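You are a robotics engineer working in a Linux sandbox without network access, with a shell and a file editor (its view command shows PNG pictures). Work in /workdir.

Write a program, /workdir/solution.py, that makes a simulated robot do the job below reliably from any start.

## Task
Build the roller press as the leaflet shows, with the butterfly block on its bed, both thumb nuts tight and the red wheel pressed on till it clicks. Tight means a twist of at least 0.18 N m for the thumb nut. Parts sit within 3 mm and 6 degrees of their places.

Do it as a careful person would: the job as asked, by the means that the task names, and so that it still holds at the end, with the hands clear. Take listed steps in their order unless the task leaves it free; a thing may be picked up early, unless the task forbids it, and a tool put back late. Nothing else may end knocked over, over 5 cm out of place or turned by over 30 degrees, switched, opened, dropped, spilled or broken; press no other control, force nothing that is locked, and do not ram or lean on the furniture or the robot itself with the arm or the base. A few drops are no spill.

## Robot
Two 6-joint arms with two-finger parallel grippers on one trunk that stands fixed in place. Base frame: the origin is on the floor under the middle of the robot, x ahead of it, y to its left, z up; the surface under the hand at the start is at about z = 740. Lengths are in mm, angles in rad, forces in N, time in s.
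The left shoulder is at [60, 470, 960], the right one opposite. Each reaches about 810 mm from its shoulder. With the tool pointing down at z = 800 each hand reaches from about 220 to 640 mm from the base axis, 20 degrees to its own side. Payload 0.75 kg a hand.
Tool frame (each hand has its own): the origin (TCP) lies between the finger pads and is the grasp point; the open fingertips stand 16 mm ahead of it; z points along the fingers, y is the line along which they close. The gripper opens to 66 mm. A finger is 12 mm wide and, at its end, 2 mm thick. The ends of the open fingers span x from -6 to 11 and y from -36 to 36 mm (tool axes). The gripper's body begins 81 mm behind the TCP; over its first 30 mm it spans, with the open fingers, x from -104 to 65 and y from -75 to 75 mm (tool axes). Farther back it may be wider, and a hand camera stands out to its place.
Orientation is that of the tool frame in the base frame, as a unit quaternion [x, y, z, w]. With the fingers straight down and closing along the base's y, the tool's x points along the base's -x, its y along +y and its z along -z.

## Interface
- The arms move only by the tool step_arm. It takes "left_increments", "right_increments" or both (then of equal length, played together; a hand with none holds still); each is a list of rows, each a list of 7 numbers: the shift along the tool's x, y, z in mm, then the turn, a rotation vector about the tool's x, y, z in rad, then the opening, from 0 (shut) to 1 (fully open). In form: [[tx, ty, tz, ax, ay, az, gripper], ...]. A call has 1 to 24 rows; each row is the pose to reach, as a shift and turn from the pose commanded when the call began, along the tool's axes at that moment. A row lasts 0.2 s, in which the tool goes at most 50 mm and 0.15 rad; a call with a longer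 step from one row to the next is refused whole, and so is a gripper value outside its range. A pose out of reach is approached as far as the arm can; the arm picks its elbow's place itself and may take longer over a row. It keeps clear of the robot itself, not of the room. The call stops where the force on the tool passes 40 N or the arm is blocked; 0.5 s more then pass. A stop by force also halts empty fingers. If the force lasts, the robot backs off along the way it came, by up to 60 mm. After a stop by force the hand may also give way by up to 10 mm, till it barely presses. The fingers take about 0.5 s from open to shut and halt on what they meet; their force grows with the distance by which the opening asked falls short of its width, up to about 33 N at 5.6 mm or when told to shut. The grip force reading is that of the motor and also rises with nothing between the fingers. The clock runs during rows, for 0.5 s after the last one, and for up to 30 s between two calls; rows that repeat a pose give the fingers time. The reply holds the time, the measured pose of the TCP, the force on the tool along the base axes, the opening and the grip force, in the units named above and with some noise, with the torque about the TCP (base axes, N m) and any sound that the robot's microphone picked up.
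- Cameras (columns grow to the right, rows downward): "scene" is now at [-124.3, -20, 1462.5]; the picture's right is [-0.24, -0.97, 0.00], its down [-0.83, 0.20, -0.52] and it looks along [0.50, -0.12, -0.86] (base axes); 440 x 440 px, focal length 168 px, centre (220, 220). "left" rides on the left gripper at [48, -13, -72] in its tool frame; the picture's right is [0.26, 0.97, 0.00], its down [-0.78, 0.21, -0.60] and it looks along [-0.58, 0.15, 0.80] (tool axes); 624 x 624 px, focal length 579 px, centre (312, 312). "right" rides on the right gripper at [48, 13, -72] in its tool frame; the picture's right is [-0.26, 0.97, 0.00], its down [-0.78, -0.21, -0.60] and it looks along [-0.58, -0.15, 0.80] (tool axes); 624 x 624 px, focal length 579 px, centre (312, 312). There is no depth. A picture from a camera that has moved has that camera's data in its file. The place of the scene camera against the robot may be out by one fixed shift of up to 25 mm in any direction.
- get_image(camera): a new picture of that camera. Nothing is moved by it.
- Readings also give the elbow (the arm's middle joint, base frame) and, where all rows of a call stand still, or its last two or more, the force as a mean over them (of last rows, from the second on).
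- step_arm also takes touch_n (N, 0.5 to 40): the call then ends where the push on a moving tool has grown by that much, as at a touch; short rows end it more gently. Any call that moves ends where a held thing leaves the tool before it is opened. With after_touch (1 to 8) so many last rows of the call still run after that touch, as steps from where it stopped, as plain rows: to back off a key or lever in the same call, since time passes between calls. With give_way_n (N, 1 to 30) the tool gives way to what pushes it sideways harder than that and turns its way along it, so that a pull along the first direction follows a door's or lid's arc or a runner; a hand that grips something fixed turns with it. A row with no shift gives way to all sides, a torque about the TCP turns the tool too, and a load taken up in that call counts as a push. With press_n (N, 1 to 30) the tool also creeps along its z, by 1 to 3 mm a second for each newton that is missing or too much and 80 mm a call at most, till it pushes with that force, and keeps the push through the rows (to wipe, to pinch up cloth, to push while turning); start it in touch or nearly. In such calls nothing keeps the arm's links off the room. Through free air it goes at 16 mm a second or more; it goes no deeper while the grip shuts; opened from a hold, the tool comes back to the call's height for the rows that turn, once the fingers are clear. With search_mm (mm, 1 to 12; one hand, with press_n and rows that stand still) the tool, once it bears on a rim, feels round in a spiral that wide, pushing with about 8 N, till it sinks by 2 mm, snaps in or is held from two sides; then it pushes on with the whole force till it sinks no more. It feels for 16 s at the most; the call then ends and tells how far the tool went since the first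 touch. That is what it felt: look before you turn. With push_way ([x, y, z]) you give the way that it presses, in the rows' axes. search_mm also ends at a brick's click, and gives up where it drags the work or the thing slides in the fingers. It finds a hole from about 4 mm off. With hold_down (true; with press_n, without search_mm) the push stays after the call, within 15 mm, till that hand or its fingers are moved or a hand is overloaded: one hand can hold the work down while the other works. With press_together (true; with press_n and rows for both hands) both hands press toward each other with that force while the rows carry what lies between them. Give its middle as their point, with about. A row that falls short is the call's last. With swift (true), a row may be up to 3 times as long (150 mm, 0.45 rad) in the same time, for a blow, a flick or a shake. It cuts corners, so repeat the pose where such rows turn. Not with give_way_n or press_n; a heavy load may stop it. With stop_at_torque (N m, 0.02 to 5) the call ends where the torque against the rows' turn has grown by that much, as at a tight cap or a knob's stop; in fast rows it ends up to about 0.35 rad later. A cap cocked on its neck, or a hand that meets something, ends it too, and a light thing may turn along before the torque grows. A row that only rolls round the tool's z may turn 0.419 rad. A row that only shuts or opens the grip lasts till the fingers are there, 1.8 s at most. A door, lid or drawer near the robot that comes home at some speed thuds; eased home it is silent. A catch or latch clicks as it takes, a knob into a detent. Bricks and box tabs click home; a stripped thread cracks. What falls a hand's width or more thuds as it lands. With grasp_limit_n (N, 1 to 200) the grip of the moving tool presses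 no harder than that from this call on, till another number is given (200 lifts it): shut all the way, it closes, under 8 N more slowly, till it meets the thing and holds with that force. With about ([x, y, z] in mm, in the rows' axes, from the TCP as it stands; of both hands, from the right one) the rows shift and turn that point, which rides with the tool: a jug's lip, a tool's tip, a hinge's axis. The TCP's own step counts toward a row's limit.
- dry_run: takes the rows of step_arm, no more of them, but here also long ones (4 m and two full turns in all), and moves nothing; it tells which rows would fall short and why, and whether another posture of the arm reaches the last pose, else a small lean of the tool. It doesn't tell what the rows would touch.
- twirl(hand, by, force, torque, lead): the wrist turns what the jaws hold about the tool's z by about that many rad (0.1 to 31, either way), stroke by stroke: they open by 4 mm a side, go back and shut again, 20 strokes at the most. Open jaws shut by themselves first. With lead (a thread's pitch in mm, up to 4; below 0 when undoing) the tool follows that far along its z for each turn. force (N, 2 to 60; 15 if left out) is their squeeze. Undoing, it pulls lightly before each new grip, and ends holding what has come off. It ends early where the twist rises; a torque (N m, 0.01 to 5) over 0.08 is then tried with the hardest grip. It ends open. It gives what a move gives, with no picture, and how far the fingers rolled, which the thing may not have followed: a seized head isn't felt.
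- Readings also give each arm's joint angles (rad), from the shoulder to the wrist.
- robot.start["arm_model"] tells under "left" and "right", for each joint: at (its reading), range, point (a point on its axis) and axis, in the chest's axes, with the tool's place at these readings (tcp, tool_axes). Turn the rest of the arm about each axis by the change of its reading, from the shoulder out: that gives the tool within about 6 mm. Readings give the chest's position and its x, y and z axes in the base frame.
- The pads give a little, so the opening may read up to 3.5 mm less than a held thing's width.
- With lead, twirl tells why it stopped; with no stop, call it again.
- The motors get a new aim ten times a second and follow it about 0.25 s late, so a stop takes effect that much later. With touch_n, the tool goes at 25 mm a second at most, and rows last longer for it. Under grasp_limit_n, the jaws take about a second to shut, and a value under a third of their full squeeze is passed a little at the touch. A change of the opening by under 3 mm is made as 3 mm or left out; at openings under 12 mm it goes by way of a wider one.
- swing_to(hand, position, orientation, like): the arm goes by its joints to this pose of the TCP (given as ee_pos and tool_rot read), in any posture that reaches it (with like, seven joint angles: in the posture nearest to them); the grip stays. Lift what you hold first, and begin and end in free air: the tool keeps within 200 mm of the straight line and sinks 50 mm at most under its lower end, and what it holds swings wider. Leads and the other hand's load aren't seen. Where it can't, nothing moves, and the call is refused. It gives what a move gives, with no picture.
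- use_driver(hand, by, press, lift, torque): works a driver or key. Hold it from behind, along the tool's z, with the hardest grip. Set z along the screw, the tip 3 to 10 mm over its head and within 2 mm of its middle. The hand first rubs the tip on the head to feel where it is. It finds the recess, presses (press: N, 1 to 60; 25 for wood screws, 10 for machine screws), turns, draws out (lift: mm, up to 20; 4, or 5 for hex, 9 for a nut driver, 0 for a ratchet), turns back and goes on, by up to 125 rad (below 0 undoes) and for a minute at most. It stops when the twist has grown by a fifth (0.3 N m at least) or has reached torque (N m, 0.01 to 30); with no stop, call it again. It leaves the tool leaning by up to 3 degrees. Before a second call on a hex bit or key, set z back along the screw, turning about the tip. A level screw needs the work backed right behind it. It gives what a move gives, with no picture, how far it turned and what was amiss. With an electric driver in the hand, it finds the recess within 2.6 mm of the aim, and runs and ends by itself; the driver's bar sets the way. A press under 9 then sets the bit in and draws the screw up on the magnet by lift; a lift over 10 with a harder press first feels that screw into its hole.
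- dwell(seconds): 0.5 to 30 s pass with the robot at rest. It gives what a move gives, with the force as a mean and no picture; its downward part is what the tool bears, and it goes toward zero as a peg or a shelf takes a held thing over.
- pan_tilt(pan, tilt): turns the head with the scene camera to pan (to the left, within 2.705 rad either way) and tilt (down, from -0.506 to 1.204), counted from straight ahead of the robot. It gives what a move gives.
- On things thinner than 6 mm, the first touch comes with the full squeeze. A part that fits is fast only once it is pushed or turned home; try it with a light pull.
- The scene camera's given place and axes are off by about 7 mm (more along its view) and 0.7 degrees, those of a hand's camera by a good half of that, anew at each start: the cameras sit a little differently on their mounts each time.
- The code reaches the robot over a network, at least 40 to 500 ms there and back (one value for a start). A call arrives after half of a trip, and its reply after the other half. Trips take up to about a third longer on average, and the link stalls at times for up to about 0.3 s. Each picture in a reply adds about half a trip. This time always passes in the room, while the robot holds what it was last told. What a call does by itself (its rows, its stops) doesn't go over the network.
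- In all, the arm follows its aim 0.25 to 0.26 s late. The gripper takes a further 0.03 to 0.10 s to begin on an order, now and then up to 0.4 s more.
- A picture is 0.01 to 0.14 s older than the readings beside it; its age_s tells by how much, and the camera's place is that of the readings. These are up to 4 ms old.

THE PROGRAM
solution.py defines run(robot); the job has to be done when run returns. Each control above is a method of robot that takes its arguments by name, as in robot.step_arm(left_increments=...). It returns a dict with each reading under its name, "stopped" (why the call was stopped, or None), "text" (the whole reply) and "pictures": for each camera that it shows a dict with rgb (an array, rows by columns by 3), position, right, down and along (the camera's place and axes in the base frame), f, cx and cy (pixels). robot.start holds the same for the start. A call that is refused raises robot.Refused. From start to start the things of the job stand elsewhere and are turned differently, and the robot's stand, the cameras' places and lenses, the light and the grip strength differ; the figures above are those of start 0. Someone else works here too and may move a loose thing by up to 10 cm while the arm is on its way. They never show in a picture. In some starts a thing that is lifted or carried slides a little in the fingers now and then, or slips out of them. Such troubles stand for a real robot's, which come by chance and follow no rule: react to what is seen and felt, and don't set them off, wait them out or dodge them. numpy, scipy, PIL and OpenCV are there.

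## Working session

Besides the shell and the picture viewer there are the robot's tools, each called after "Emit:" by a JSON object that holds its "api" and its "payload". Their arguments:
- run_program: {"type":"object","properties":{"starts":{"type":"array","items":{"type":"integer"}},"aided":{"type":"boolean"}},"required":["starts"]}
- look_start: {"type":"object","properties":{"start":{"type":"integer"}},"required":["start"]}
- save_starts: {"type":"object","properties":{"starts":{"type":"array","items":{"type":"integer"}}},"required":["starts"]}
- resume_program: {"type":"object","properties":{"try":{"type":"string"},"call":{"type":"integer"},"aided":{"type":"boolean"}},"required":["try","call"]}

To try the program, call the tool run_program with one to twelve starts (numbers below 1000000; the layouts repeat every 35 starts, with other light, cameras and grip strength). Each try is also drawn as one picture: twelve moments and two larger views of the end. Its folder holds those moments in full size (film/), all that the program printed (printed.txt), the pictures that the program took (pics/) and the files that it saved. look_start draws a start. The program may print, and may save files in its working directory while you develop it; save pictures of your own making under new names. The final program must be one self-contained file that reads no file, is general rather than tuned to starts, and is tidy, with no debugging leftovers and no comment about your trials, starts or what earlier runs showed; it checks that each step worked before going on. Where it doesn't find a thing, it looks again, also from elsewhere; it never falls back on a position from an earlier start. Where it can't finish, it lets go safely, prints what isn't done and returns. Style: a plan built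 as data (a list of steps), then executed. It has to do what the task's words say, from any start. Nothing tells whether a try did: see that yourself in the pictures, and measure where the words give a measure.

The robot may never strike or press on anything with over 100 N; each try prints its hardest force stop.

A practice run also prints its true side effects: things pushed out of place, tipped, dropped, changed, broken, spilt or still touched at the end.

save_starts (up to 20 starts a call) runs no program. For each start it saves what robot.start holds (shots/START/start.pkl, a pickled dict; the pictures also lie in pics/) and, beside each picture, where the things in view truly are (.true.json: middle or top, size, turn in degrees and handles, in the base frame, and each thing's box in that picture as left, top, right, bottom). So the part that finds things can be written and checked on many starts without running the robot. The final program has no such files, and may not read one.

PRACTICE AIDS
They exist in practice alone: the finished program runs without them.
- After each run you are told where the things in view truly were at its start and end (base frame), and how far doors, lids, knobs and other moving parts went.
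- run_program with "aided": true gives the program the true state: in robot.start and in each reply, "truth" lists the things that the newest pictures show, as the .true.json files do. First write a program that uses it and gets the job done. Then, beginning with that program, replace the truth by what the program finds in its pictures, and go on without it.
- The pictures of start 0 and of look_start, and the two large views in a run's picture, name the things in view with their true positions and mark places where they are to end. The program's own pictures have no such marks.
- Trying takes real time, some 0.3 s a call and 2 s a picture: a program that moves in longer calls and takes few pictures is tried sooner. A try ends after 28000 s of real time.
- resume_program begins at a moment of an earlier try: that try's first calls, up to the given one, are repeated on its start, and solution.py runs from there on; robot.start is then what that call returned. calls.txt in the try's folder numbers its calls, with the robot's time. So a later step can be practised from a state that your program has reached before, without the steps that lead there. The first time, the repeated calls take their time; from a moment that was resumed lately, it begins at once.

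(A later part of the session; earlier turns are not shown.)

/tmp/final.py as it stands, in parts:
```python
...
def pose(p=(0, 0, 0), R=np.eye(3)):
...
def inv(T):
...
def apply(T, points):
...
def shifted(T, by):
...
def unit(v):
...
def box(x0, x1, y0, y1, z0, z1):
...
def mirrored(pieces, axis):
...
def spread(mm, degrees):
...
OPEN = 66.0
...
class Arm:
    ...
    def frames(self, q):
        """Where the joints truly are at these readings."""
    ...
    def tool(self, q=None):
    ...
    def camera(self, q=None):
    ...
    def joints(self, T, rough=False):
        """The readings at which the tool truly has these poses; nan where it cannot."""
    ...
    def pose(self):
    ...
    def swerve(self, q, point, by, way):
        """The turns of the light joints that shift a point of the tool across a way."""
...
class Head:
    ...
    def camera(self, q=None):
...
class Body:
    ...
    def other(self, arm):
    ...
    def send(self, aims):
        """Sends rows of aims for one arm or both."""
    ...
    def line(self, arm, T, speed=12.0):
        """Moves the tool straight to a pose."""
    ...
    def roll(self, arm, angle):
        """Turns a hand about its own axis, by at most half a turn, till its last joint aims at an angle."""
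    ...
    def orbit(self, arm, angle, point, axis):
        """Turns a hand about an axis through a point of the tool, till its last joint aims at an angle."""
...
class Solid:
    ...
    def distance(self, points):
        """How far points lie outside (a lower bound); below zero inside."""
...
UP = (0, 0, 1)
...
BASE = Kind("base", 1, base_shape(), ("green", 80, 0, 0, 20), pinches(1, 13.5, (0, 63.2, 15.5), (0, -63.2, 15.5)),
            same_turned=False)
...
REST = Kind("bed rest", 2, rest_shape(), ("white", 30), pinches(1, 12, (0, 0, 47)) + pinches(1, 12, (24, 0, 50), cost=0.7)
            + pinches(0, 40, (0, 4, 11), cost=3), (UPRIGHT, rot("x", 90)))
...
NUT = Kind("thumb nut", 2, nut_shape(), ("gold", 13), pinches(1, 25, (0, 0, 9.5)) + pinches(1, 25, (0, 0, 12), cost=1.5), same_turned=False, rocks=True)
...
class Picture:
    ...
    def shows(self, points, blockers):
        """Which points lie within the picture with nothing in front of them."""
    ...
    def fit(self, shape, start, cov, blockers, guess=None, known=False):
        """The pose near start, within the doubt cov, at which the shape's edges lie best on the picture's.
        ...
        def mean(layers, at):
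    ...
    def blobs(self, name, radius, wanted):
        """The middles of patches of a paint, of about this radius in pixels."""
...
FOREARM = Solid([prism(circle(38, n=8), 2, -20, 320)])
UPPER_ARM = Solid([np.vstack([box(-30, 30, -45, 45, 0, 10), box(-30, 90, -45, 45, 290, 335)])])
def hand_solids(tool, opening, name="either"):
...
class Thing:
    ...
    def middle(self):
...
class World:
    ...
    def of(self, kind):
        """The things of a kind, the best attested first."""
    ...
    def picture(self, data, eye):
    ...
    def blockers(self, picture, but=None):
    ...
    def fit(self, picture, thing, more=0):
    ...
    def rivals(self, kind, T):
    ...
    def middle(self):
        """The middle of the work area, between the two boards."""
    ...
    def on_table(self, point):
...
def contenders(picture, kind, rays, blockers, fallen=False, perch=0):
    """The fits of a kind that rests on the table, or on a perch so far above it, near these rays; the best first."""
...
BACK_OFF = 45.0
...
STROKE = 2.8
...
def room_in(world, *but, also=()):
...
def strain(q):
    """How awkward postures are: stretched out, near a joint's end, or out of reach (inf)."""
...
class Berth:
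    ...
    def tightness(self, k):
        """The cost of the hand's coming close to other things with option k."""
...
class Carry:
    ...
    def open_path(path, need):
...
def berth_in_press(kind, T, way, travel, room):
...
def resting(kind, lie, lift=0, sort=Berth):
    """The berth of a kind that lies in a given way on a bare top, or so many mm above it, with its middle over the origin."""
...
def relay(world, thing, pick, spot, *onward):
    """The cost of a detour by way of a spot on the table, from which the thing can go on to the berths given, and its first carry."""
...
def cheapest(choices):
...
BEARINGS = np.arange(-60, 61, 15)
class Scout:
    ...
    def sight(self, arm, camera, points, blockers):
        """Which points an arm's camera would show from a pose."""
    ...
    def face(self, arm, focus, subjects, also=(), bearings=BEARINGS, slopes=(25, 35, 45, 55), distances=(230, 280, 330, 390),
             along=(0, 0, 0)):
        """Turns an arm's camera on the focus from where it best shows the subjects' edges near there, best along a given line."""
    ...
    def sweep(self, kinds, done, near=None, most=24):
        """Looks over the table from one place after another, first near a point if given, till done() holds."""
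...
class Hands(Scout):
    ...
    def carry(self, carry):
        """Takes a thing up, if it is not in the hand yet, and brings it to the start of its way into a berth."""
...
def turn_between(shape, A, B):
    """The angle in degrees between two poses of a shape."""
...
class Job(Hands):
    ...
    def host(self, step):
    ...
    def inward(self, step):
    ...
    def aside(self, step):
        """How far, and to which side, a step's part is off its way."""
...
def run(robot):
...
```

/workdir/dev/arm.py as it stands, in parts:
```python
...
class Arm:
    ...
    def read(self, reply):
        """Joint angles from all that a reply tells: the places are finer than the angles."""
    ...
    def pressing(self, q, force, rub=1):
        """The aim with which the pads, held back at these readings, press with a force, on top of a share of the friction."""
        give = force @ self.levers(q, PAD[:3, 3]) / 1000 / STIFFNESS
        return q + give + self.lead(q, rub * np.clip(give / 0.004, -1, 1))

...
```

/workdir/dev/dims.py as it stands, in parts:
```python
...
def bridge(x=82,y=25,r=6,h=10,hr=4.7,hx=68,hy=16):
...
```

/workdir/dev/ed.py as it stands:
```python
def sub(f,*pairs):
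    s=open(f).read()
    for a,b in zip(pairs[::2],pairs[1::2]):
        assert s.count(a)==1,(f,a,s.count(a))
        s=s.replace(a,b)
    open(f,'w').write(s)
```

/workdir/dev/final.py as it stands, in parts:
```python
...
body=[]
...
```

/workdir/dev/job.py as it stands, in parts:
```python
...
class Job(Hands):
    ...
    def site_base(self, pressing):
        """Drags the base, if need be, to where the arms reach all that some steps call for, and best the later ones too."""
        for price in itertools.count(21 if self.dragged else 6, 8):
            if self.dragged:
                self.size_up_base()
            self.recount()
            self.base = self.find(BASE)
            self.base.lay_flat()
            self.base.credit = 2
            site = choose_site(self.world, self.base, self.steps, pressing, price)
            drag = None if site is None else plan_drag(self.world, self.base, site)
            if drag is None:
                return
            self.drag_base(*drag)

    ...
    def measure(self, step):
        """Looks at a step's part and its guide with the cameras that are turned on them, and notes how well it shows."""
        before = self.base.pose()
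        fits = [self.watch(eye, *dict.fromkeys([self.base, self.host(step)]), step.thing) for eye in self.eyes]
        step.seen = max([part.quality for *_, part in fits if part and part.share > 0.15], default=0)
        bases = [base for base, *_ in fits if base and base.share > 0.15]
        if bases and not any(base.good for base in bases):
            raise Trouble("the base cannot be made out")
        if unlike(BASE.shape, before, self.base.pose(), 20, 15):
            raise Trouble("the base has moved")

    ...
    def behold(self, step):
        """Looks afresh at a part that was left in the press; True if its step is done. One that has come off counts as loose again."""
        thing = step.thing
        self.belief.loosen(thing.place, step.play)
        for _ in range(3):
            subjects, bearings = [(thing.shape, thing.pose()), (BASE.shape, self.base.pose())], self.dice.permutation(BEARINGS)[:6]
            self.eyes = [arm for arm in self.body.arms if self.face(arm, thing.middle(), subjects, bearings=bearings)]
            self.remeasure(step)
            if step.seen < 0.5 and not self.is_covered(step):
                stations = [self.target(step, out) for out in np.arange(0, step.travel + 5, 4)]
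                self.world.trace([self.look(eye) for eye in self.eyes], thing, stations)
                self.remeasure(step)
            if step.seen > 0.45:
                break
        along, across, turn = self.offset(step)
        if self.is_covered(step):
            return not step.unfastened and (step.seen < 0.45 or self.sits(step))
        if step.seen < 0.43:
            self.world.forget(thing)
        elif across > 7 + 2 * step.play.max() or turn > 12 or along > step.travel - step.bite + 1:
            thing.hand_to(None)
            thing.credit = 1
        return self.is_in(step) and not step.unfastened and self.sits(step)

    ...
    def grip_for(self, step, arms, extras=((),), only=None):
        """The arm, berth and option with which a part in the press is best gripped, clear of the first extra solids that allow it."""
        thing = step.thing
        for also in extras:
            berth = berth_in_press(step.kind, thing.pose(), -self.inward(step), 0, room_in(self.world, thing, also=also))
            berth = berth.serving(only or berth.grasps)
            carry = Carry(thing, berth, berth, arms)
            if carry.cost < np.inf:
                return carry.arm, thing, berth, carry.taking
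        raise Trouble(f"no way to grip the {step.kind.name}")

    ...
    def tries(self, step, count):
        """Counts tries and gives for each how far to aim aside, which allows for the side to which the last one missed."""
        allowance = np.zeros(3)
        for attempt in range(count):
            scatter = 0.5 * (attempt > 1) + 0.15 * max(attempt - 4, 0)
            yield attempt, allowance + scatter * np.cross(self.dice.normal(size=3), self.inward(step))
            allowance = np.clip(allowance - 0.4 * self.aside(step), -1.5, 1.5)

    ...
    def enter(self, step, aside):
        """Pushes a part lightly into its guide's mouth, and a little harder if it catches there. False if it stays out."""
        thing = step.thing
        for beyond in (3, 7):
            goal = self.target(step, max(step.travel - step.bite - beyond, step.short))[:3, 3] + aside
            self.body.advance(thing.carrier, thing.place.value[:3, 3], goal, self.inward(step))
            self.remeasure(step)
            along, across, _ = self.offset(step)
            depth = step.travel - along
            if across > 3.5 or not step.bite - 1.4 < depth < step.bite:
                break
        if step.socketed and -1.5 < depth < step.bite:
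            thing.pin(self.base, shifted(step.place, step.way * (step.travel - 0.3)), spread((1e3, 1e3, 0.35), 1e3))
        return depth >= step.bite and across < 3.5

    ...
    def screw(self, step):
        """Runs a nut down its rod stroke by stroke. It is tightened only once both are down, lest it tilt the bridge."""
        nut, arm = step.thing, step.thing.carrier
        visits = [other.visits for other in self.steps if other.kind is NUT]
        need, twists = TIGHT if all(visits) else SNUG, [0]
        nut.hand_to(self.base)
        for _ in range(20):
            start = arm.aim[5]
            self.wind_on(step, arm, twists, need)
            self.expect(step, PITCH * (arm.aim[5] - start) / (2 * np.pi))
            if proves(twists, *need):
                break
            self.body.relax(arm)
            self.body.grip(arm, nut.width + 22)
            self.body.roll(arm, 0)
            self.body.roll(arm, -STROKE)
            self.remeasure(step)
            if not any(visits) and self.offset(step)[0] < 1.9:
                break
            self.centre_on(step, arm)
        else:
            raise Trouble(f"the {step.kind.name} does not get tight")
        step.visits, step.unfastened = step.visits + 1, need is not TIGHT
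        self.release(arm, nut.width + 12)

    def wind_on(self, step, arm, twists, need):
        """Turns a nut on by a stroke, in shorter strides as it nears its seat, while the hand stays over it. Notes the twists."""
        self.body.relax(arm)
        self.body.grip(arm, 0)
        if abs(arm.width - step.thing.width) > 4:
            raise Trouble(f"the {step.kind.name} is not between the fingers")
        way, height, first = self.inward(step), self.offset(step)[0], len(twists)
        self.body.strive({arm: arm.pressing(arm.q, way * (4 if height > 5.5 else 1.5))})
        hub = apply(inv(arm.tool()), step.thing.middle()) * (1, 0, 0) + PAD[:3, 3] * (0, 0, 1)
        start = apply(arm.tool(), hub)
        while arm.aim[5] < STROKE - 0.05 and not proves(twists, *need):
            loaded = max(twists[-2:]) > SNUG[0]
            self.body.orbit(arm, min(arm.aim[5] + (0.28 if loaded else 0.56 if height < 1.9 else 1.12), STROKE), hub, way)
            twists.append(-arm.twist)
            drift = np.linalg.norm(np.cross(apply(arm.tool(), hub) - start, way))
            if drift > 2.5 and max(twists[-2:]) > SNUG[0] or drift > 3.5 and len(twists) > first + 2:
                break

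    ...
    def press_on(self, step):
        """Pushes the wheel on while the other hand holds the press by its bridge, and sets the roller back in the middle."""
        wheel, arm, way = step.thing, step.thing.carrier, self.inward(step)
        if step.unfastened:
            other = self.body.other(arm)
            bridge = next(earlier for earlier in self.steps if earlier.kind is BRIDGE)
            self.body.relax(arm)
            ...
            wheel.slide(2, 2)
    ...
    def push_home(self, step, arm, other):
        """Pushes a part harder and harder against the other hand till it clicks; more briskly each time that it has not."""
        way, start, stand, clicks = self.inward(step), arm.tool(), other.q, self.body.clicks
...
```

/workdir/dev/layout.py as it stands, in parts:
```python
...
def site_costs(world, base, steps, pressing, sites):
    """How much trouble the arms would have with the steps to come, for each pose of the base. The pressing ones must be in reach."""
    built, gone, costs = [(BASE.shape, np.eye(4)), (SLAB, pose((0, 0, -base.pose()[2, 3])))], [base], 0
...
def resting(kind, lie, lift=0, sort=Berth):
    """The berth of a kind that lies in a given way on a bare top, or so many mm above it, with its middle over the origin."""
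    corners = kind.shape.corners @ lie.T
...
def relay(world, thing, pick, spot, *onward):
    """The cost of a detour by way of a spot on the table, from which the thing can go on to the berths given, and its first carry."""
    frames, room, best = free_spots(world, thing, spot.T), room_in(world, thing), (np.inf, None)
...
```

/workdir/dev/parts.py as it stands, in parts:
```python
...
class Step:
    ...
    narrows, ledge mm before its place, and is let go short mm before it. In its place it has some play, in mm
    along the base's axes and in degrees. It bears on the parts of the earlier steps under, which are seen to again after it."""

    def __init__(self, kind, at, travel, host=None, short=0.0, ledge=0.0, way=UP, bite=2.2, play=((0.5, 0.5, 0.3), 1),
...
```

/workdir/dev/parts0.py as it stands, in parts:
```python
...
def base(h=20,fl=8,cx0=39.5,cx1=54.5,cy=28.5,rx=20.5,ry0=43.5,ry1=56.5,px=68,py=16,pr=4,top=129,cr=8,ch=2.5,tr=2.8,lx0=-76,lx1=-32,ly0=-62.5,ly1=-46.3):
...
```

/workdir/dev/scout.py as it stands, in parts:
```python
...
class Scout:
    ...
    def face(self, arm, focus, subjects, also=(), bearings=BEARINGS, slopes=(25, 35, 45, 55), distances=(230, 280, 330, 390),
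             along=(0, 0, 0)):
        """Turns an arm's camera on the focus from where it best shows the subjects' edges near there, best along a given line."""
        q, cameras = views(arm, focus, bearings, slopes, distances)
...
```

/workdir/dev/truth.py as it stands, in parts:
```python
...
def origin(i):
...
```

```bash
cd /workdir/dev && mkdir -p ../bak/dev_034b && cp *.py ../bak/dev_034b/ && cat > /tmp/t.py <<'EOF'
from ed import sub
D={
'arm.py':[("The aim with which the pads, held back at these readings, press with a force, on top of a share of the friction.",
           "The aim at which the pads, held back at these readings, press with a force beyond a share of the friction.")],
'parts.py':[("along the base's axes and in degrees. It bears on the parts of the earlier steps under, which are seen to again after it.",
             "along the base's axes and in degrees. It bears on the parts of the earlier steps under, which are seen to again\n    after it.")],
'layout.py':[("How much trouble the arms would have with the steps to come, for each pose of the base. The pressing ones must be in reach.",
              "The arms' trouble with the steps to come, for each pose of the base. The pressing ones must be in reach."),
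             ("The berth of a kind that lies in a given way on a bare top, or so many mm above it, with its middle over the origin.",
              "The berth of a kind that lies in a given way on a bare top, or so many mm above it, over the origin."),
             ("The cost of a detour by way of a spot on the table, from which the thing can go on to the berths given, and its first carry.",
              "The cost and first carry of a detour over a spot on the table, from which a thing can go on to some berths.")],
'scout.py':[("Turns an arm's camera on the focus from where it best shows the subjects' edges near there, best along a given line.",
             "Turns an arm's camera on the focus from where it best shows the subjects' edges, if it can along a line.")],
'job.py':[("Drags the base, if need be, to where the arms reach all that some steps call for, and best the later ones too.",
           "Drags the base, if need be, to where the arms can do some pressing steps, and best the later ones too."),
          ("Looks at a step's part and its guide with the cameras that are turned on them, and notes how well it shows.",
           "Looks at a step's part and its guide with the cameras turned on them, and notes how well it shows."),
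          ("Looks afresh at a part that was left in the press; True if its step is done. One that has come off counts as loose again.",
           "Looks afresh at a part left in the press; True if its step is done. One that has come off is loose again."),
          ("The arm, berth and option with which a part in the press is best gripped, clear of the first extra solids that allow it.",
           "The best arm, berth and option to grip a part in the press, clear of the first extra solids that allow it."),
          ("Counts tries and gives for each how far to aim aside, which allows for the side to which the last one missed.",
           "Counts tries and gives for each how far to aim aside, allowing for the side to which the last one missed."),
          ("Pushes a part lightly into its guide's mouth, and a little harder if it catches there. False if it stays out.",
           "Pushes a part lightly into its guide's mouth, a little harder if it catches there. False if it stays out."),
          ("Runs a nut down its rod stroke by stroke. It is tightened only once both are down, lest it tilt the bridge.",
           "Runs a nut down its rod stroke by stroke. It is tightened once both are down, lest it tilt the bridge."),
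          ("Turns a nut on by a stroke, in shorter strides as it nears its seat, while the hand stays over it. Notes the twists.",
           "Turns a nut on by a stroke, in shorter strides near its seat, while the hand stays over it; notes twists."),
          ("Pushes the wheel on while the other hand holds the press by its bridge, and sets the roller back in the middle.",
           "Pushes the wheel on while the other hand holds the press by its bridge, and centres the roller again."),
          ("Pushes a part harder and harder against the other hand till it clicks; more briskly each time that it has not.",
           "Pushes a part harder and harder against the other hand till it clicks; more briskly at each new attempt.")]}
for f,pairs in D.items():
    for a,b in pairs: sub(f,a,b)
import ast,tokenize,io,re
def wrap_file(f):
    src=open(f).read();ref=ast.dump(ast.parse(src))
    while True:
        L=src.split('\n');toks=list(tokenize.generate_tokens(io.StringIO(src).readline))
        cands={};stack=[]
        for a,b in zip(toks,toks[1:]):
            if a.type==tokenize.OP and a.string in '([{': stack.append(a.end[1])
            if a.type==tokenize.OP and a.string in ')]}': stack.pop()
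            if stack and a.end[0]==b.start[0] and b.type not in(tokenize.NL,):
                kind=0 if b.string=='for' else 0.3 if b.string in('if','and','or') else 0.5 if a.string==',' else 0.7 if b.string=='+' and b.start[1]>a.end[1] else None
                if kind is not None and b.string not in ')]}': cands.setdefault(a.end[0],[]).append((len(stack)+kind,a.end[1],b.start[1],stack[-1]))
        for i,l in enumerate(L):
            if len(l)>120:
                ok=[c for c in cands.get(i+1,[]) if c[1]<=120 and c[3]+len(l)-c[2]<=120 and len(l)-c[2]>9 and c[0]<2.4]
                if ok:
                    c=min(ok,key=lambda c:(c[0],-c[1]))
                    L[i:i+1]=[l[:c[1]],' '*c[3]+l[c[2]:]];src='\n'.join(L);break
        else: break
    assert ast.dump(ast.parse(src))==ref
    open(f,'w').write(src)
    for l in src.split('\n'):
        if len(l)>120: print(f,len(l),l)
for m in 'geo belief arm body shape parts sight world reach layout scout hands job main'.split(): wrap_file(m+'.py')
EOF
python3 - < /tmp/t.py; for m in body parts sight world reach layout scout hands job; do diff ../bak/dev_034b/$m.py $m.py | grep '^>' | grep -v '"""'; done; cat /tmp/f1.txt /tmp/f2.txt
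```

```text
body.py 127         self.send({arm: [arm.aim + turn + arm.swerve(arm.q + turn, point, drift, axis) for turn, drift in zip(turns, drifts)]})
parts.py 121     wing = np.array([(1.6, 8.3), (5, 11.4), (10, 13.7), (14, 13.9), (16.5, 12.7), (17.8, 10.6), (16.9, 6.2), (13.3, 1.9),
parts.py 121         self.name, self.count, self.shape, self.pinches, self.lies, self.rocks = name, count, shape, pinches, lies, rocks
parts.py 126         self.host, self.bite, self.ledge, self.play, self.ending, self.under = host, bite, ledge, spread(*play), ending, under
sight.py 123             across.append(cv2.remap(self.tones, at[..., 0], at[..., 1], cv2.INTER_LINEAR, borderMode=cv2.BORDER_REPLICATE))
world.py 123             inner, outer = np.linalg.norm((tones - plane @ np.linalg.pinv(plane[32:]) @ tones[32:]).reshape(2, -1), axis=1)
reach.py 127         self.stations = np.stack([self.tools @ pose((0, 0, -BACK_OFF)), self.tools, shifted(self.tools, self.way * travel)], 1)
reach.py 128         leans = np.array([0 * home, 0.6 * home, 0.7 * unit(T[:3, 3] * (-1, -1, 0)), -T[:3, 2] / max(-T[2, 2], 0.5) * (1, 1, 0)])
reach.py 131                 higher = arm.joints(np.array([shifted(arm.tool(way[-1]), 30 * (lean + UP)) for lean in np.roll(leans, -first, 0)]))
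layout.py 123                     cost = grips[arm][k] + berth.tightness(k) + strain(q[:last + 1, k]).mean() + last / 12 + left[last] / 4
job.py 126         return (goal - T)[:3, 3] @ self.inward(step), np.linalg.norm(self.aside(step)), turn_between(step.kind.shape, goal, T)
>     return Shape([prism(circle(15, n=32), 0, -33.2, 33.2), prism(circle(4, n=16), 0, -59.7, reach)],
>                  [paint, "steel"], spin=0)
>     frame = [box(-26, 26, -79.4, -75.4, 8.2, 12),
>              box(-26, 26, -37.4, -33.4, 8.2, 12)] + mirrored([box(22, 26, -75.4, -37.4, 8.2, 12)], 0)
>     def __init__(self, name, count, shape, patch, pinches=(), lies=(UPRIGHT,), same_turned=True, rocks=False,
>                  askew=180):
> CHEEK = Kind("cheek", 2, cheek_shape(), ("green", 35),
>              pinches(1, 56, (0, 0, 84)) + pinches(0, 14, (0, 18, 84), cost=1.5),
> REST = Kind("bed rest", 2, rest_shape(), ("white", 30),
>             pinches(1, 12, (0, 0, 47)) + pinches(1, 12, (24, 0, 50), cost=0.7)
> BED = Kind("bed", 1, bed_shape(), ("dark", 45),
>            pinches(0, 56, (0, 0, 6.5)) + pinches(0, 56, (0, -35, 6.5), (0, 35, 6.5), cost=0.5)
>            + pinches(0, 56, (0, -67, 6.5), (0, 70, 6.5), cost=3) + pinches(0, 56, (0, 0, 9), (0, -35, 9), cost=4),
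>            same_turned=False, rocks=True)
> BLOCK = Kind("butterfly block", 1, block_shape(), ("teal", 14, 0, 0, 13),
>              pinches(0, 42, (0, 0, 11)) + pinches(1, 36, (0, 0, 11)),
> BRIDGE = Kind("bridge", 1, bridge_shape(), ("green", 45),
>               pinches(1, 50, (0, 0, 7)) + pinches(1, 50, (25, 0, 7), cost=1))
> NUT = Kind("thumb nut", 2, nut_shape(), ("gold", 13),
>            pinches(1, 25, (0, 0, 9.5)) + pinches(1, 25, (0, 0, 12), cost=1.5), same_turned=False, rocks=True)
>     along the base's axes and in degrees. It bears on the parts of the earlier steps under, which are seen to again
>         stray = (cv2.erode(inside, np.ones((7, 7))) > 0) & (cv2.distanceTransform(off, cv2.DIST_L2, 3) > 1.5
>                                                             + scale / 2)
>     return hand_solids(frames[-1] @ arm.slack.value, arm.width, arm.name) + [(FOREARM, frames[2]),
>                                                                              (UPPER_ARM, frames[1])]
>         return sorted((thing for thing in self.things if thing.kind is kind),
>                       key=lambda thing: -thing.credit)[:kind.count]
>         return picture.fit(thing.shape, inv(picture.pose()) @ thing.pose(), cov, self.blockers(picture, thing),
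>                            known=known)
>         fits = [picture.fit(thing.shape, hand @ T, cov + grip_cov(T, (3, 0.5, 3), (0.5, 5, 0.5)), blockers, known=True)
>                 for T in guesses]
>                 elif any(other.credit >= thing.credit
>                          for other in self.rivals(thing.kind, thing.pose()) if other is not thing):
>         marks = marks or [base.middle()[:2]
>                           for base in self.of(BASE)] or [self.arms[0].shoulder[:2, 3] * (1, 0) + (400, 0)]
>             borne = not perch or any(shape.distance(apply(back, [point - (0, 0, kind.height)]))[0] < 8
>                                      for shape, back in press)
>             return borne and self.on_table(point) and picture.shows(apply(inv(C), [point]),
>                                                                     [(solid, T, 2) for solid, T, _ in blockers])[0]
>             rays = itertools.islice(picture.blobs(kind.paint, kind.girth * picture.f / reach, wanted), 3
>                                     if perch else 8)
>         for rival in contenders(picture, kind, [ray / ray[2]], self.blockers(picture, thing), kind in self.fallen,
>                                 thing.perch)[:1]:
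>     guesses = [T for score, T in sorted(guesses, key=lambda guess: -guess[0])[:4 + 3 * kind.count + 9 * fallen]
>                if score > 0.12]
>     inside = [(a.distance(apply(M, b.spots)) < 2).mean()
>               for a, b, M in ((thing.shape, kind.shape, A), (kind.shape, thing.shape, inv(A)))]
>         return all(itself.gap(hand_solids(self.T @ pose((0, 0, -back)), self.width + 6), 2) >= 2
>                    for back in (0, 15, 30, 45))
>     leans, found = range(-40, 41, 20) if kind is NUT else range(-140, 141, 10) if kind.notched else range(-70,
>                                                                                                           71, 10), []
>         return self if only is self.grasps else type(self)(self.kind, self.T, self.way, self.travel, self.room,
>                                                            self.spare, only)
>                 free = (up
>                         for up in higher if abs(up - way[-1]).max() < 0.5 and open_path([way[-1], up], 0.6 * gap - 0.5))
>             direct = [place.costs_in(world.arms, sites, pick_berth(world, thing, *gone).costs(world.arms))
>                       for thing in things]
>     for pivot in [start, end,
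>                   *itertools.product((start[0], end[0] + 30, max(end[0] - 30, x - 103)), y + np.array([-15, 15, 45]))]:
>         marks = np.array([np.interp(np.linspace(0, run[-1], int(run[-1] / 14) + 2), run, column)
>                           for column in marks.T]).T
>     frames = np.vstack([hinge(2, yaws, (x, y, TABLE)) for x in np.arange(max(edge + 25, 240), 560, 20)
>                         for y in range(-260, 261, 20)])
>     others = [apply(other.pose(), other.shape.corners)
>               for other in world.real() if other is not thing and other.kind is not BOARD]
>         costs = sum(spot.serving(berth.grasps).costs_in(world.arms, frames, berth.costs(world.arms))
>                     for berth in (pick, *onward))
>             carries = [Carry(thing, pick, real, world.arms),
>                        *(Carry(thing, real, place, world.arms) for place in onward)]
>             best = cheapest(relay(world, carry.thing, carry.pick, resting(kind, lie), standing) for carry in direct
>                             for lie in kind.lies)
>     def face(self, arm, focus, subjects, also=(), bearings=BEARINGS, slopes=(25, 35, 45, 55),
>              distances=(230, 280, 330, 390),
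>         worth = np.array([1 / np.linalg.norm(camera[:3, 3] - focus)
>                           for camera in cameras]) * np.exp(-0.3 * abs(q - arm.q).max(1))
>                 if self.face(arm, base.middle(), [(base.shape, base.pose())],
>                              bearings=(bearing - 10, bearing, bearing + 10),
>         grid = np.array([(a, b, TABLE + 15) for a in np.arange(x - 170, x + 330, 40)
>                          for b in np.arange(y - 520, y + 460, 40)])
>                 clear = self.sight(arm, camera, grid, screens) | np.any([solid.distance(apply(inv(T), grid)) < 5
>                                                                          for solid, T in known], axis=0)
>                 self.sweep([kind],
>                            lambda: sum(thing.credit > 0.5 for thing in self.world.of(kind)) == kind.count, near, 10)
>         also += [solid for tool in (*tools, tools[-1] @ pose((0, 0, -BACK_OFF)))
>                  for solid in hand_solids(tool, OPEN, arm.name)]
>         subjects, broadside = [(thing.shape, poses[0]), (host.shape, host.pose())], poses[0][:3,
>                                                                                              1] * (thing.kind is REST)
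>             subjects, bearings = [(thing.shape, thing.pose()),
>                                   (BASE.shape, self.base.pose())], self.dice.permutation(BEARINGS)[:6]
>             berth = berth_in_press(step.kind, thing.pose(), -self.inward(step), 0,
>                                    room_in(self.world, thing, also=also))
>             self.body.orbit(arm,
>                             min(arm.aim[5] + (0.28 if loaded else 0.56 if height < 1.9 else 1.12), STROKE), hub, way)
8,404,4,-83 True |ch l30 q0.79 |ch l10 q0.81 |be l40 q0.84 |be l20 @374,120 l20 q0.60 r0 (403,-55,-90;5) |dr l10 q1.27 |be l40 @514,-80 r20 q1.14 |be l50 @374,100 l20 q0.98 |be r20 q1.50 |bu r20 q1.62 |to l20 q0.85 |pr r10 q1.43 |pr r10 q0.84 |br r0 q1.03 |th r0 q1.30 |th ? r0 q1.34 l0 q0.88 |wh l0 @374,100 r40 q2.14 l30 q2.09 1255s cpu75
```

```bash
cd /workdir/dev && cat > /tmp/t.py <<'EOF'
from ed import sub
import re
def rs(f,old,new):
    """whitespace-insensitive replace"""
    s=open(f).read();pat=r'\s+'.join(map(re.escape,old.split()))
    m=list(re.finditer(pat,s));assert len(m)==1,(f,old,len(m))
    open(f,'w').write(s[:m[0].start()]+new+s[m[0].end():])
rs('body.py','self.send({arm: [arm.aim + turn + arm.swerve(arm.q + turn, point, drift, axis) for turn, drift in zip(turns, drifts)]})',
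 'aims = [arm.aim + turn + arm.swerve(arm.q + turn, point, drift, axis) for turn, drift in zip(turns, drifts)]\n        self.send({arm: aims})')
rs('parts.py','wing = np.array([(1.6, 8.3), (5, 11.4), (10, 13.7), (14, 13.9), (16.5, 12.7), (17.8, 10.6), (16.9, 6.2), (13.3, 1.9), (8.3, -1.1), (11.6, -6.8), (12, -9.6), (10.7, -11.7), (7.6, -12.2), (4, -10.4), (2, -8.6)])',
 'wing = np.array([(1.6, 8.3), (5, 11.4), (10, 13.7), (14, 13.9), (16.5, 12.7),\n                     (17.8, 10.6), (16.9, 6.2), (13.3, 1.9), (8.3, -1.1), (11.6, -6.8),\n                     (12, -9.6), (10.7, -11.7), (7.6, -12.2), (4, -10.4), (2, -8.6)])')
rs('parts.py','self.name, self.count, self.shape, self.pinches, self.lies, self.rocks = name, count, shape, pinches, lies, rocks',
 'self.name, self.count, self.shape = name, count, shape\n        self.pinches, self.lies, self.rocks = pinches, lies, rocks')
rs('parts.py','self.host, self.bite, self.ledge, self.play, self.ending, self.under = host, bite, ledge, spread(*play), ending, under',
 'self.host, self.bite, self.ledge = host, bite, ledge\n        self.play, self.ending, self.under = spread(*play), ending, under')
rs('parts.py','frame = [box(-26, 26, -79.4, -75.4, 8.2, 12), box(-26, 26, -37.4, -33.4, 8.2, 12)] + mirrored([box(22, 26, -75.4, -37.4, 8.2, 12)], 0)',
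 'frame = [box(-26, 26, -79.4, -75.4, 8.2, 12), box(-26, 26, -37.4, -33.4, 8.2, 12)]\n    frame += mirrored([box(22, 26, -75.4, -37.4, 8.2, 12)], 0)')
rs('sight.py','across.append(cv2.remap(self.tones, at[..., 0], at[..., 1], cv2.INTER_LINEAR, borderMode=cv2.BORDER_REPLICATE))',
 'across.append(cv2.remap(self.tones, at[..., 0], at[..., 1], cv2.INTER_LINEAR,\n                                    borderMode=cv2.BORDER_REPLICATE))')
rs('sight.py','stray = (cv2.erode(inside, np.ones((7, 7))) > 0) & (cv2.distanceTransform(off, cv2.DIST_L2, 3) > 1.5 + scale / 2)',
 'apart = cv2.distanceTransform(off, cv2.DIST_L2, 3)\n        stray = (cv2.erode(inside, np.ones((7, 7))) > 0) & (apart > 1.5 + scale / 2)')
rs('world.py','inner, outer = np.linalg.norm((tones - plane @ np.linalg.pinv(plane[32:]) @ tones[32:]).reshape(2, -1), axis=1)',
 'contrast = tones - plane @ np.linalg.pinv(plane[32:]) @ tones[32:]\n            inner, outer = np.linalg.norm(contrast.reshape(2, -1), axis=1)')
rs('world.py','return hand_solids(frames[-1] @ arm.slack.value, arm.width, arm.name) + [(FOREARM, frames[2]), (UPPER_ARM, frames[1])]',
 'hand = hand_solids(frames[-1] @ arm.slack.value, arm.width, arm.name)\n    return hand + [(FOREARM, frames[2]), (UPPER_ARM, frames[1])]')
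rs('world.py','return sorted((thing for thing in self.things if thing.kind is kind), key=lambda thing: -thing.credit)[:kind.count]',
 'alike = [thing for thing in self.things if thing.kind is kind]\n        return sorted(alike, key=lambda thing: -thing.credit)[:kind.count]')
rs('world.py','return picture.fit(thing.shape, inv(picture.pose()) @ thing.pose(), cov, self.blockers(picture, thing), known=known)',
 'start = inv(picture.pose()) @ thing.pose()\n        return picture.fit(thing.shape, start, cov, self.blockers(picture, thing), known=known)')
rs('world.py','elif any(other.credit >= thing.credit for other in self.rivals(thing.kind, thing.pose()) if other is not thing):',
 'elif any(other.credit >= thing.credit for other in self.rivals(thing.kind, thing.pose())\n                         if other is not thing):')
rs('world.py','marks = marks or [base.middle()[:2] for base in self.of(BASE)] or [self.arms[0].shoulder[:2, 3] * (1, 0) + (400, 0)] return np.mean(marks, axis=0)',
 'marks = marks or [base.middle()[:2] for base in self.of(BASE)]\n        return np.mean(marks or [self.arms[0].shoulder[:2, 3] * (1, 0) + (400, 0)], axis=0)')
rs('world.py','return borne and self.on_table(point) and picture.shows(apply(inv(C), [point]), [(solid, T, 2) for solid, T, _ in blockers])[0]',
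 'return borne and self.on_table(point) and picture.shows(apply(inv(C), [point]), screens)[0]')
rs('world.py','press = [(thing.shape, inv(thing.pose())) for thing in self.things if thing.credit > 1]',
 'press = [(thing.shape, inv(thing.pose())) for thing in self.things if thing.credit > 1]\n        screens = [(solid, T, 2) for solid, T, _ in blockers]')
rs('world.py','rays = itertools.islice(picture.blobs(kind.paint, kind.girth * picture.f / reach, wanted), 3 if perch else 8)',
 'blobs = picture.blobs(kind.paint, kind.girth * picture.f / reach, wanted)\n            rays = itertools.islice(blobs, 3 if perch else 8)')
rs('world.py','for rival in contenders(picture, kind, [ray / ray[2]], self.blockers(picture, thing), kind in self.fallen, thing.perch)[:1]:',
 'blockers = self.blockers(picture, thing)\n        for rival in contenders(picture, kind, [ray / ray[2]], blockers, kind in self.fallen, thing.perch)[:1]:')
rs('reach.py','self.stations = np.stack([self.tools @ pose((0, 0, -BACK_OFF)), self.tools, shifted(self.tools, self.way * travel)], 1)',
 'backed, raised = self.tools @ pose((0, 0, -BACK_OFF)), shifted(self.tools, self.way * travel)\n        self.stations = np.stack([backed, self.tools, raised], 1)')
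rs('reach.py','leans = np.array([0 * home, 0.6 * home, 0.7 * unit(T[:3, 3] * (-1, -1, 0)), -T[:3, 2] / max(-T[2, 2], 0.5) * (1, 1, 0)])',
 'backward = -T[:3, 2] / max(-T[2, 2], 0.5) * (1, 1, 0)\n        leans = np.array([0 * home, 0.6 * home, 0.7 * unit(T[:3, 3] * (-1, -1, 0)), backward])')
rs('reach.py','higher = arm.joints(np.array([shifted(arm.tool(way[-1]), 30 * (lean + UP)) for lean in np.roll(leans, -first, 0)]))',
 'steps = 30 * (np.roll(leans, -first, 0) + UP)\n                higher = arm.joints(np.array([shifted(arm.tool(way[-1]), step) for step in steps]))')
rs('reach.py','free = (up for up in higher if abs(up - way[-1]).max() < 0.5 and open_path([way[-1], up], 0.6 * gap - 0.5))',
 'free = (up for up in higher\n                        if abs(up - way[-1]).max() < 0.5 and open_path([way[-1], up], 0.6 * gap - 0.5))')
rs('reach.py','leans, found = range(-40, 41, 20) if kind is NUT else range(-140, 141, 10) if kind.notched else range(-70, 71, 10), []',
 'leans = range(-40, 41, 20) if kind is NUT else range(-140, 141, 10) if kind.notched else range(-70, 71, 10)\n    found = []')
rs('reach.py','return self if only is self.grasps else type(self)(self.kind, self.T, self.way, self.travel, self.room, self.spare, only)',
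 'if only is self.grasps:\n            return self\n        return type(self)(self.kind, self.T, self.way, self.travel, self.room, self.spare, only)')
rs('layout.py','cost = grips[arm][k] + berth.tightness(k) + strain(q[:last + 1, k]).mean() + last / 12 + left[last] / 4 choices.append((cost, (arm, berth, k, stops[1:last + 1])))',
 'cost = grips[arm][k] + berth.tightness(k) + strain(q[:last + 1, k]).mean()\n                    choices.append((cost + last / 12 + left[last] / 4, (arm, berth, k, stops[1:last + 1])))')
rs('layout.py','for pivot in [start, end, *itertools.product((start[0], end[0] + 30, max(end[0] - 30, x - 103)), y + np.array([-15, 15, 45]))]:',
 'midway = itertools.product((start[0], end[0] + 30, max(end[0] - 30, x - 103)), y + np.array([-15, 15, 45]))\n    for pivot in [start, end, *midway]:')
rs('layout.py','marks = np.array([np.interp(np.linspace(0, run[-1], int(run[-1] / 14) + 2), run, column) for column in marks.T]).T',
 'even = np.linspace(0, run[-1], int(run[-1] / 14) + 2)\n        marks = np.array([np.interp(even, run, column) for column in marks.T]).T')
rs('layout.py','best = cheapest(relay(world, carry.thing, carry.pick, resting(kind, lie), standing) for carry in direct for lie in kind.lies)',
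 'best = cheapest(relay(world, carry.thing, carry.pick, resting(kind, lie), standing)\n                            for carry in direct for lie in kind.lies)')
rs('scout.py','worth = np.array([1 / np.linalg.norm(camera[:3, 3] - focus) for camera in cameras]) * np.exp(-0.3 * abs(q - arm.q).max(1))',
 'worth = np.array([1 / np.linalg.norm(camera[:3, 3] - focus) for camera in cameras])\n        worth *= np.exp(-0.3 * abs(q - arm.q).max(1))')
rs('scout.py','if self.face(arm, base.middle(), [(base.shape, base.pose())], bearings=(bearing - 10, bearing, bearing + 10), slopes=(40, 50, 60), distances=(300, 360)):',
 'if self.face(arm, base.middle(), [(base.shape, base.pose())], slopes=(40, 50, 60), distances=(300, 360),\n                             bearings=(bearing - 10, bearing, bearing + 10)):')
rs('scout.py','clear = self.sight(arm, camera, grid, screens) | np.any([solid.distance(apply(inv(T), grid)) < 5 for solid, T in known], axis=0)',
 'taken = np.any([solid.distance(apply(inv(T), grid)) < 5 for solid, T in known], axis=0)\n                clear = self.sight(arm, camera, grid, screens) | taken')
rs('scout.py','self.sweep([kind], lambda: sum(thing.credit > 0.5 for thing in self.world.of(kind)) == kind.count, near, 10)',
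 'self.sweep([kind], lambda: sum(thing.credit > 0.5 for thing in self.world.of(kind)) == kind.count,\n                           near, most=10)')
rs('hands.py','subjects, broadside = [(thing.shape, poses[0]), (host.shape, host.pose())], poses[0][:3, 1] * (thing.kind is REST)',
 'subjects = [(thing.shape, poses[0]), (host.shape, host.pose())]\n        broadside = poses[0][:3, 1] * (thing.kind is REST)')
rs('job.py','return (goal - T)[:3, 3] @ self.inward(step), np.linalg.norm(self.aside(step)), turn_between(step.kind.shape, goal, T)',
 'along = (goal - T)[:3, 3] @ self.inward(step)\n        return along, np.linalg.norm(self.aside(step)), turn_between(step.kind.shape, goal, T)')
rs('job.py','subjects, bearings = [(thing.shape, thing.pose()), (BASE.shape, self.base.pose())], self.dice.permutation(BEARINGS)[:6]',
 'subjects = [(thing.shape, thing.pose()), (BASE.shape, self.base.pose())]\n            bearings = self.dice.permutation(BEARINGS)[:6]')
rs('job.py','berth = berth_in_press(step.kind, thing.pose(), -self.inward(step), 0, room_in(self.world, thing, also=also))',
 'room = room_in(self.world, thing, also=also)\n            berth = berth_in_press(step.kind, thing.pose(), -self.inward(step), 0, room)')
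rs('job.py','self.body.orbit(arm, min(arm.aim[5] + (0.28 if loaded else 0.56 if height < 1.9 else 1.12), STROKE), hub, way)',
 'stride = 0.28 if loaded else 0.56 if height < 1.9 else 1.12\n            self.body.orbit(arm, min(arm.aim[5] + stride, STROKE), hub, way)')
rs('job.py','except (Trouble, self.robot.Refused) as trouble:','except Exception as trouble:')
rs('arm.py','''self.opening, self.adrift = OPEN, True SLACK = spread(0.35, 0.08)''','self.opening, self.adrift = OPEN, True')
rs('arm.py','''"""One arm: its readings, what the pictures have taught about it, and its motors' aim."""''','''"""One arm: its readings, what the pictures have taught about it, and its motors' aim."""\n\n    SLACK = spread(0.35, 0.08)''')
EOF
python3 - < /tmp/t.py; python3 final.py /tmp/final.py; python3 /tmp/un.py; sed -n '/^BOARD = /,/^PARTS/p' parts.py; cat /tmp/f1.txt /tmp/f2.txt
```

```text
dups []
unused []
camera ['q']
camera_doubt ['q']
effort ['live']
2757 lines 138128 chars; longest 120 over 130: 0 over 120: 0
BOARD = Kind("board", 2, Shape([box(-150, 150, -125, 125, 0, 6)], ["grey"], step=5), ("grey", 130), askew=20)
LEAFLET = Kind("leaflet", 1, Shape([prism([(0, 0), (1, 0), (126, 269), (125, 269)], 1, -210, 210)], ["paper"], step=8),
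               ("paper", 170), same_turned=False, askew=30)
BASE = Kind("base", 1, base_shape(), ("green", 80, 0, 0, 20), pinches(1, 13.5, (0, 63.2, 15.5), (0, -63.2, 15.5)),
            same_turned=False)
CHEEK = Kind("cheek", 2, cheek_shape(), ("green", 35),
             pinches(1, 56, (0, 0, 84)) + pinches(0, 14, (0, 18, 84), cost=1.5),
             (UPRIGHT, rot("y", 90)))
BEARING = Kind("bearing", 2, slider_shape(20, "gold", False), ("gold", 16),
               slider_pinches(8, 14), ON_SIDES, rocks=True)
DRIVE = Kind("drive roller", 1, roller_shape(96, "steel"), ("steel", 25, 0, 0, 0), pinches(1, 30, (2, 0, -3)),
             same_turned=False)
REST = Kind("bed rest", 2, rest_shape(), ("white", 30),
            pinches(1, 12, (0, 0, 47)) + pinches(1, 12, (24, 0, 50), cost=0.7)
            + pinches(0, 40, (0, 4, 11), cost=3), (UPRIGHT, rot("x", 90)))
BED = Kind("bed", 1, bed_shape(), ("dark", 45),
           pinches(0, 56, (0, 0, 6.5)) + pinches(0, 56, (0, -35, 6.5), (0, 35, 6.5), cost=0.5)
           + pinches(0, 56, (0, -67, 6.5), (0, 70, 6.5), cost=3) + pinches(0, 56, (0, 0, 9), (0, -35, 9), cost=4),
           same_turned=False, rocks=True)
BLOCK = Kind("butterfly block", 1, block_shape(), ("teal", 14, 0, 0, 13),
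             pinches(0, 42, (0, 0, 11)) + pinches(1, 36, (0, 0, 11)),
             same_turned=False, rocks=True)
ROLLER = Kind("top roller", 1, roller_shape(59.7, "blue"), ("blue", 25), pinches(1, 30, (0, 0, -3)))
PRESSER = Kind("pressure block", 2, slider_shape(26, "black", True), ("black", 17),
               slider_pinches(20, 14), ON_SIDES, rocks=True)
BRIDGE = Kind("bridge", 1, bridge_shape(), ("green", 45),
              pinches(1, 50, (0, 0, 7)) + pinches(1, 50, (25, 0, 7), cost=1))
NUT = Kind("thumb nut", 2, nut_shape(), ("gold", 13),
           pinches(1, 25, (0, 0, 9.5)) + pinches(1, 25, (0, 0, 12), cost=1.5), same_turned=False, rocks=True)
WHEEL = Kind("wheel", 1, wheel_shape(), ("red", 24), pinches(1, 49, (0, 0, -3)), (UPRIGHT, rot("y", 90), rot("y", -90)),
             same_turned=False)
PARTS = (BASE, WHEEL, ROLLER, BLOCK, BRIDGE, CHEEK, NUT, BEARING, BED, REST, DRIVE, PRESSER)
8,404,4,-83 True |ch l30 q0.79 |ch l10 q0.81 |be l40 q0.84 |be l20 @374,120 l20 q0.60 r0 (403,-55,-90;5) |dr l10 q1.27 |be l40 @514,-80 r20 q1.14 |be l50 @374,100 l20 q0.98 |be r20 q1.50 |bu r20 q1.62 |to l20 q0.85 |pr r10 q1.43 |pr r10 q0.84 |br r0 q1.03 |th r0 q1.30 |th ? r0 q1.34 l0 q0.88 |wh l0 @374,100 r40 q2.14 l30 q2.09 1255s cpu75
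8,430,20,75 True l10 (424,-5,108;6) |ch l10 q0.74 |ch l20 @374,200 l20 q0.79 |be l20 q0.62 |be l40 @374,-160 r20 q1.26 r0 (403,-85,90;8) |dr l0 q0.61 |be l30 @374,60 r20 q1.67 |be l50 @374,60 r20 q1.28 |be r0 q0.87 |bu r10 q0.72 |to l30 q0.83 |pr r0 q0.88 |pr r20 q1.65 |br r0 q1.15 |th r0 q0.85 |th ? r0 q0.91 r0 q1.45 |wh l33 q1.53 r40 q1.42 1338s cpu94
```

```bash
for i in $(seq 1 56); do pgrep -f flow.py >/dev/null || break; sleep 10; done; tail -n +2 /tmp/f1.txt; tail -n +2 /tmp/f2.txt
```

```text
8,425,-30,105 True r0 (424,-5,108;3) |ch l10 q0.74 |ch l20 @374,200 l20 q0.79 |be l20 q0.62 |be l40 @374,-160 r20 q1.26 r0 (403,-85,90;8) |dr l0 q0.61 |be l30 @374,60 r20 q1.67 |be l50 @374,60 r20 q1.28 |be r0 q0.87 |bu r10 q0.72 |to l30 q0.83 |pr r0 q0.88 |pr r20 q1.65 |br r0 q1.15 |th r0 q0.85 |th ? r0 q0.91 r0 q1.45 |wh l33 q1.53 r40 q1.42 1348s cpu95
8,440,-10,-110 True l10 (414,-5,-81;6) |ch l40 q0.70 |ch l10 q0.69 |be l40 q0.63 |be l10 @374,120 l20 q0.52 |dr l0 q1.07 |be l30 @374,140 l20 q0.82 |be l50 @374,140 l0 q0.88 |be r20 q1.30 |bu r20 q1.41 |to l10 q0.91 |pr r10 q1.14 |pr r40 @374,140 l0 q0.88 |br r20 q1.01 |th r0 q0.91 |th ? r0 q0.96 l0 q1.18 |wh l20 @374,120 r50 q2.08 l10 q2.04 1296s cpu84
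0,385,-95,70 True |ch l30 q0.85 |ch l40 q0.76 |be l0 @327,80 r20 q0.77 |be l0 @327,80 r20 q1.69 |dr l0 q1.04 |be l20 q0.74 |be l50 @347,40 r10 q1.06 |be r20 q1.54 |bu r0 q1.20 |to l20 q0.85 |pr r10 q0.89 |pr r10 q1.63 |br r0 q1.28 |th r0 q0.89 |th r0 q1.62 r0 q0.94 r0 q1.65 |wh l20 q1.06 r40 q0.97 1338s cpu72
0,378,-60,-75 True r0 (375,-75,-99;4) |ch l30 q0.58 |ch l10 q0.78 |be l50 q0.66 |be l0 @327,100 r20 q0.62 |dr l10 q1.35 |be l30 @327,80 r10 q0.95 |be l50 @387,100 l20 q0.97 |be r20 q0.87 |bu r0 q1.44 |to l20 q0.76 |pr r10 q1.60 |pr r0 q0.94 |br r0 q1.27 |th r0 q1.54 |th r0 q0.86 r0 q1.57 r0 q0.91 |wh l0 @327,80 r33 q1.88 l30 q1.82 1415s cpu86
Trying again: a pose is out of reach
0,390,-100,-108 True |ch l50 q0.77 |ch l70 q1.50 |be l50 q0.62 r10 q1.67 |be l0 @327,80 r20 q0.75 |dr l10 q1.30 |be l30 @327,40 r10 q1.05 |be l50 @347,40 r10 q1.65 |be r20 q1.03 |bu r0 q1.46 |to l20 q0.79 |pr r20 q1.69 |pr r10 q0.86 |br r0 q1.28 |th r0 q1.61 |th r0 q0.91 r0 q1.64 r0 q0.96 |wh r36 q2.18 l40 q2.09 1358s cpu69
20,320,-115,108 True r0 (305,-95,90;4) |ch l10 q1.02 |ch l30 q0.86 |be l0 @400,40 r20 q1.12 |be l10 @400,40 r20 q1.95 |dr l0 q0.46 |be l20 q1.04 |be l20 q0.56 |be r0 q1.81 |bu r0 q1.47 |to l20 q1.01 |pr r10 q1.23 |pr r20 q1.93 |br r0 q1.55 |th r0 q1.30 |th r0 q1.79 l0 q1.01 r0 q1.82 |wh l0 @280,80 l40 q1.81 r20 q1.72 1414s cpu99
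30,340,-110,-108 True |ch l50 q0.78 |ch l20 q0.83 |be l20 @453,-20 r20 q1.87 |be l0 @313,120 r30 q1.06 |dr l0 q0.75 |be l20 @273,20 r0 q1.52 |be l40 @273,20 r0 q1.66 |be r20 q1.73 |bu r0 q1.66 |to l20 q0.95 |pr r10 q1.81 |pr r50 @273,-260 r10 q1.20 |br r0 q1.50 |th r0 q1.80 |th r0 q1.19 r0 q1.83 r0 q1.23 |wh l0 @333,100 r33 q2.22 l30 q2.15 1458s cpu93
15,350,-90,70 True |ch l20 q0.90 |ch l40 q0.90 |be r30 q0.88 |be ? |dr l0 q0.97 |be l20 q0.96 |be l30 @277,20 r0 q1.42 |be r20 q1.23 |bu r30 @277,-240 r0 q1.37 |to l30 q0.85 |pr r10 q1.05 |pr r20 q1.74 |br r0 q1.38 |th r0 q1.03 |th ? r0 q1.07 r0 q1.75 |wh l0 @277,40 l42 q1.92 r0 q1.87 1154s cpu66
```

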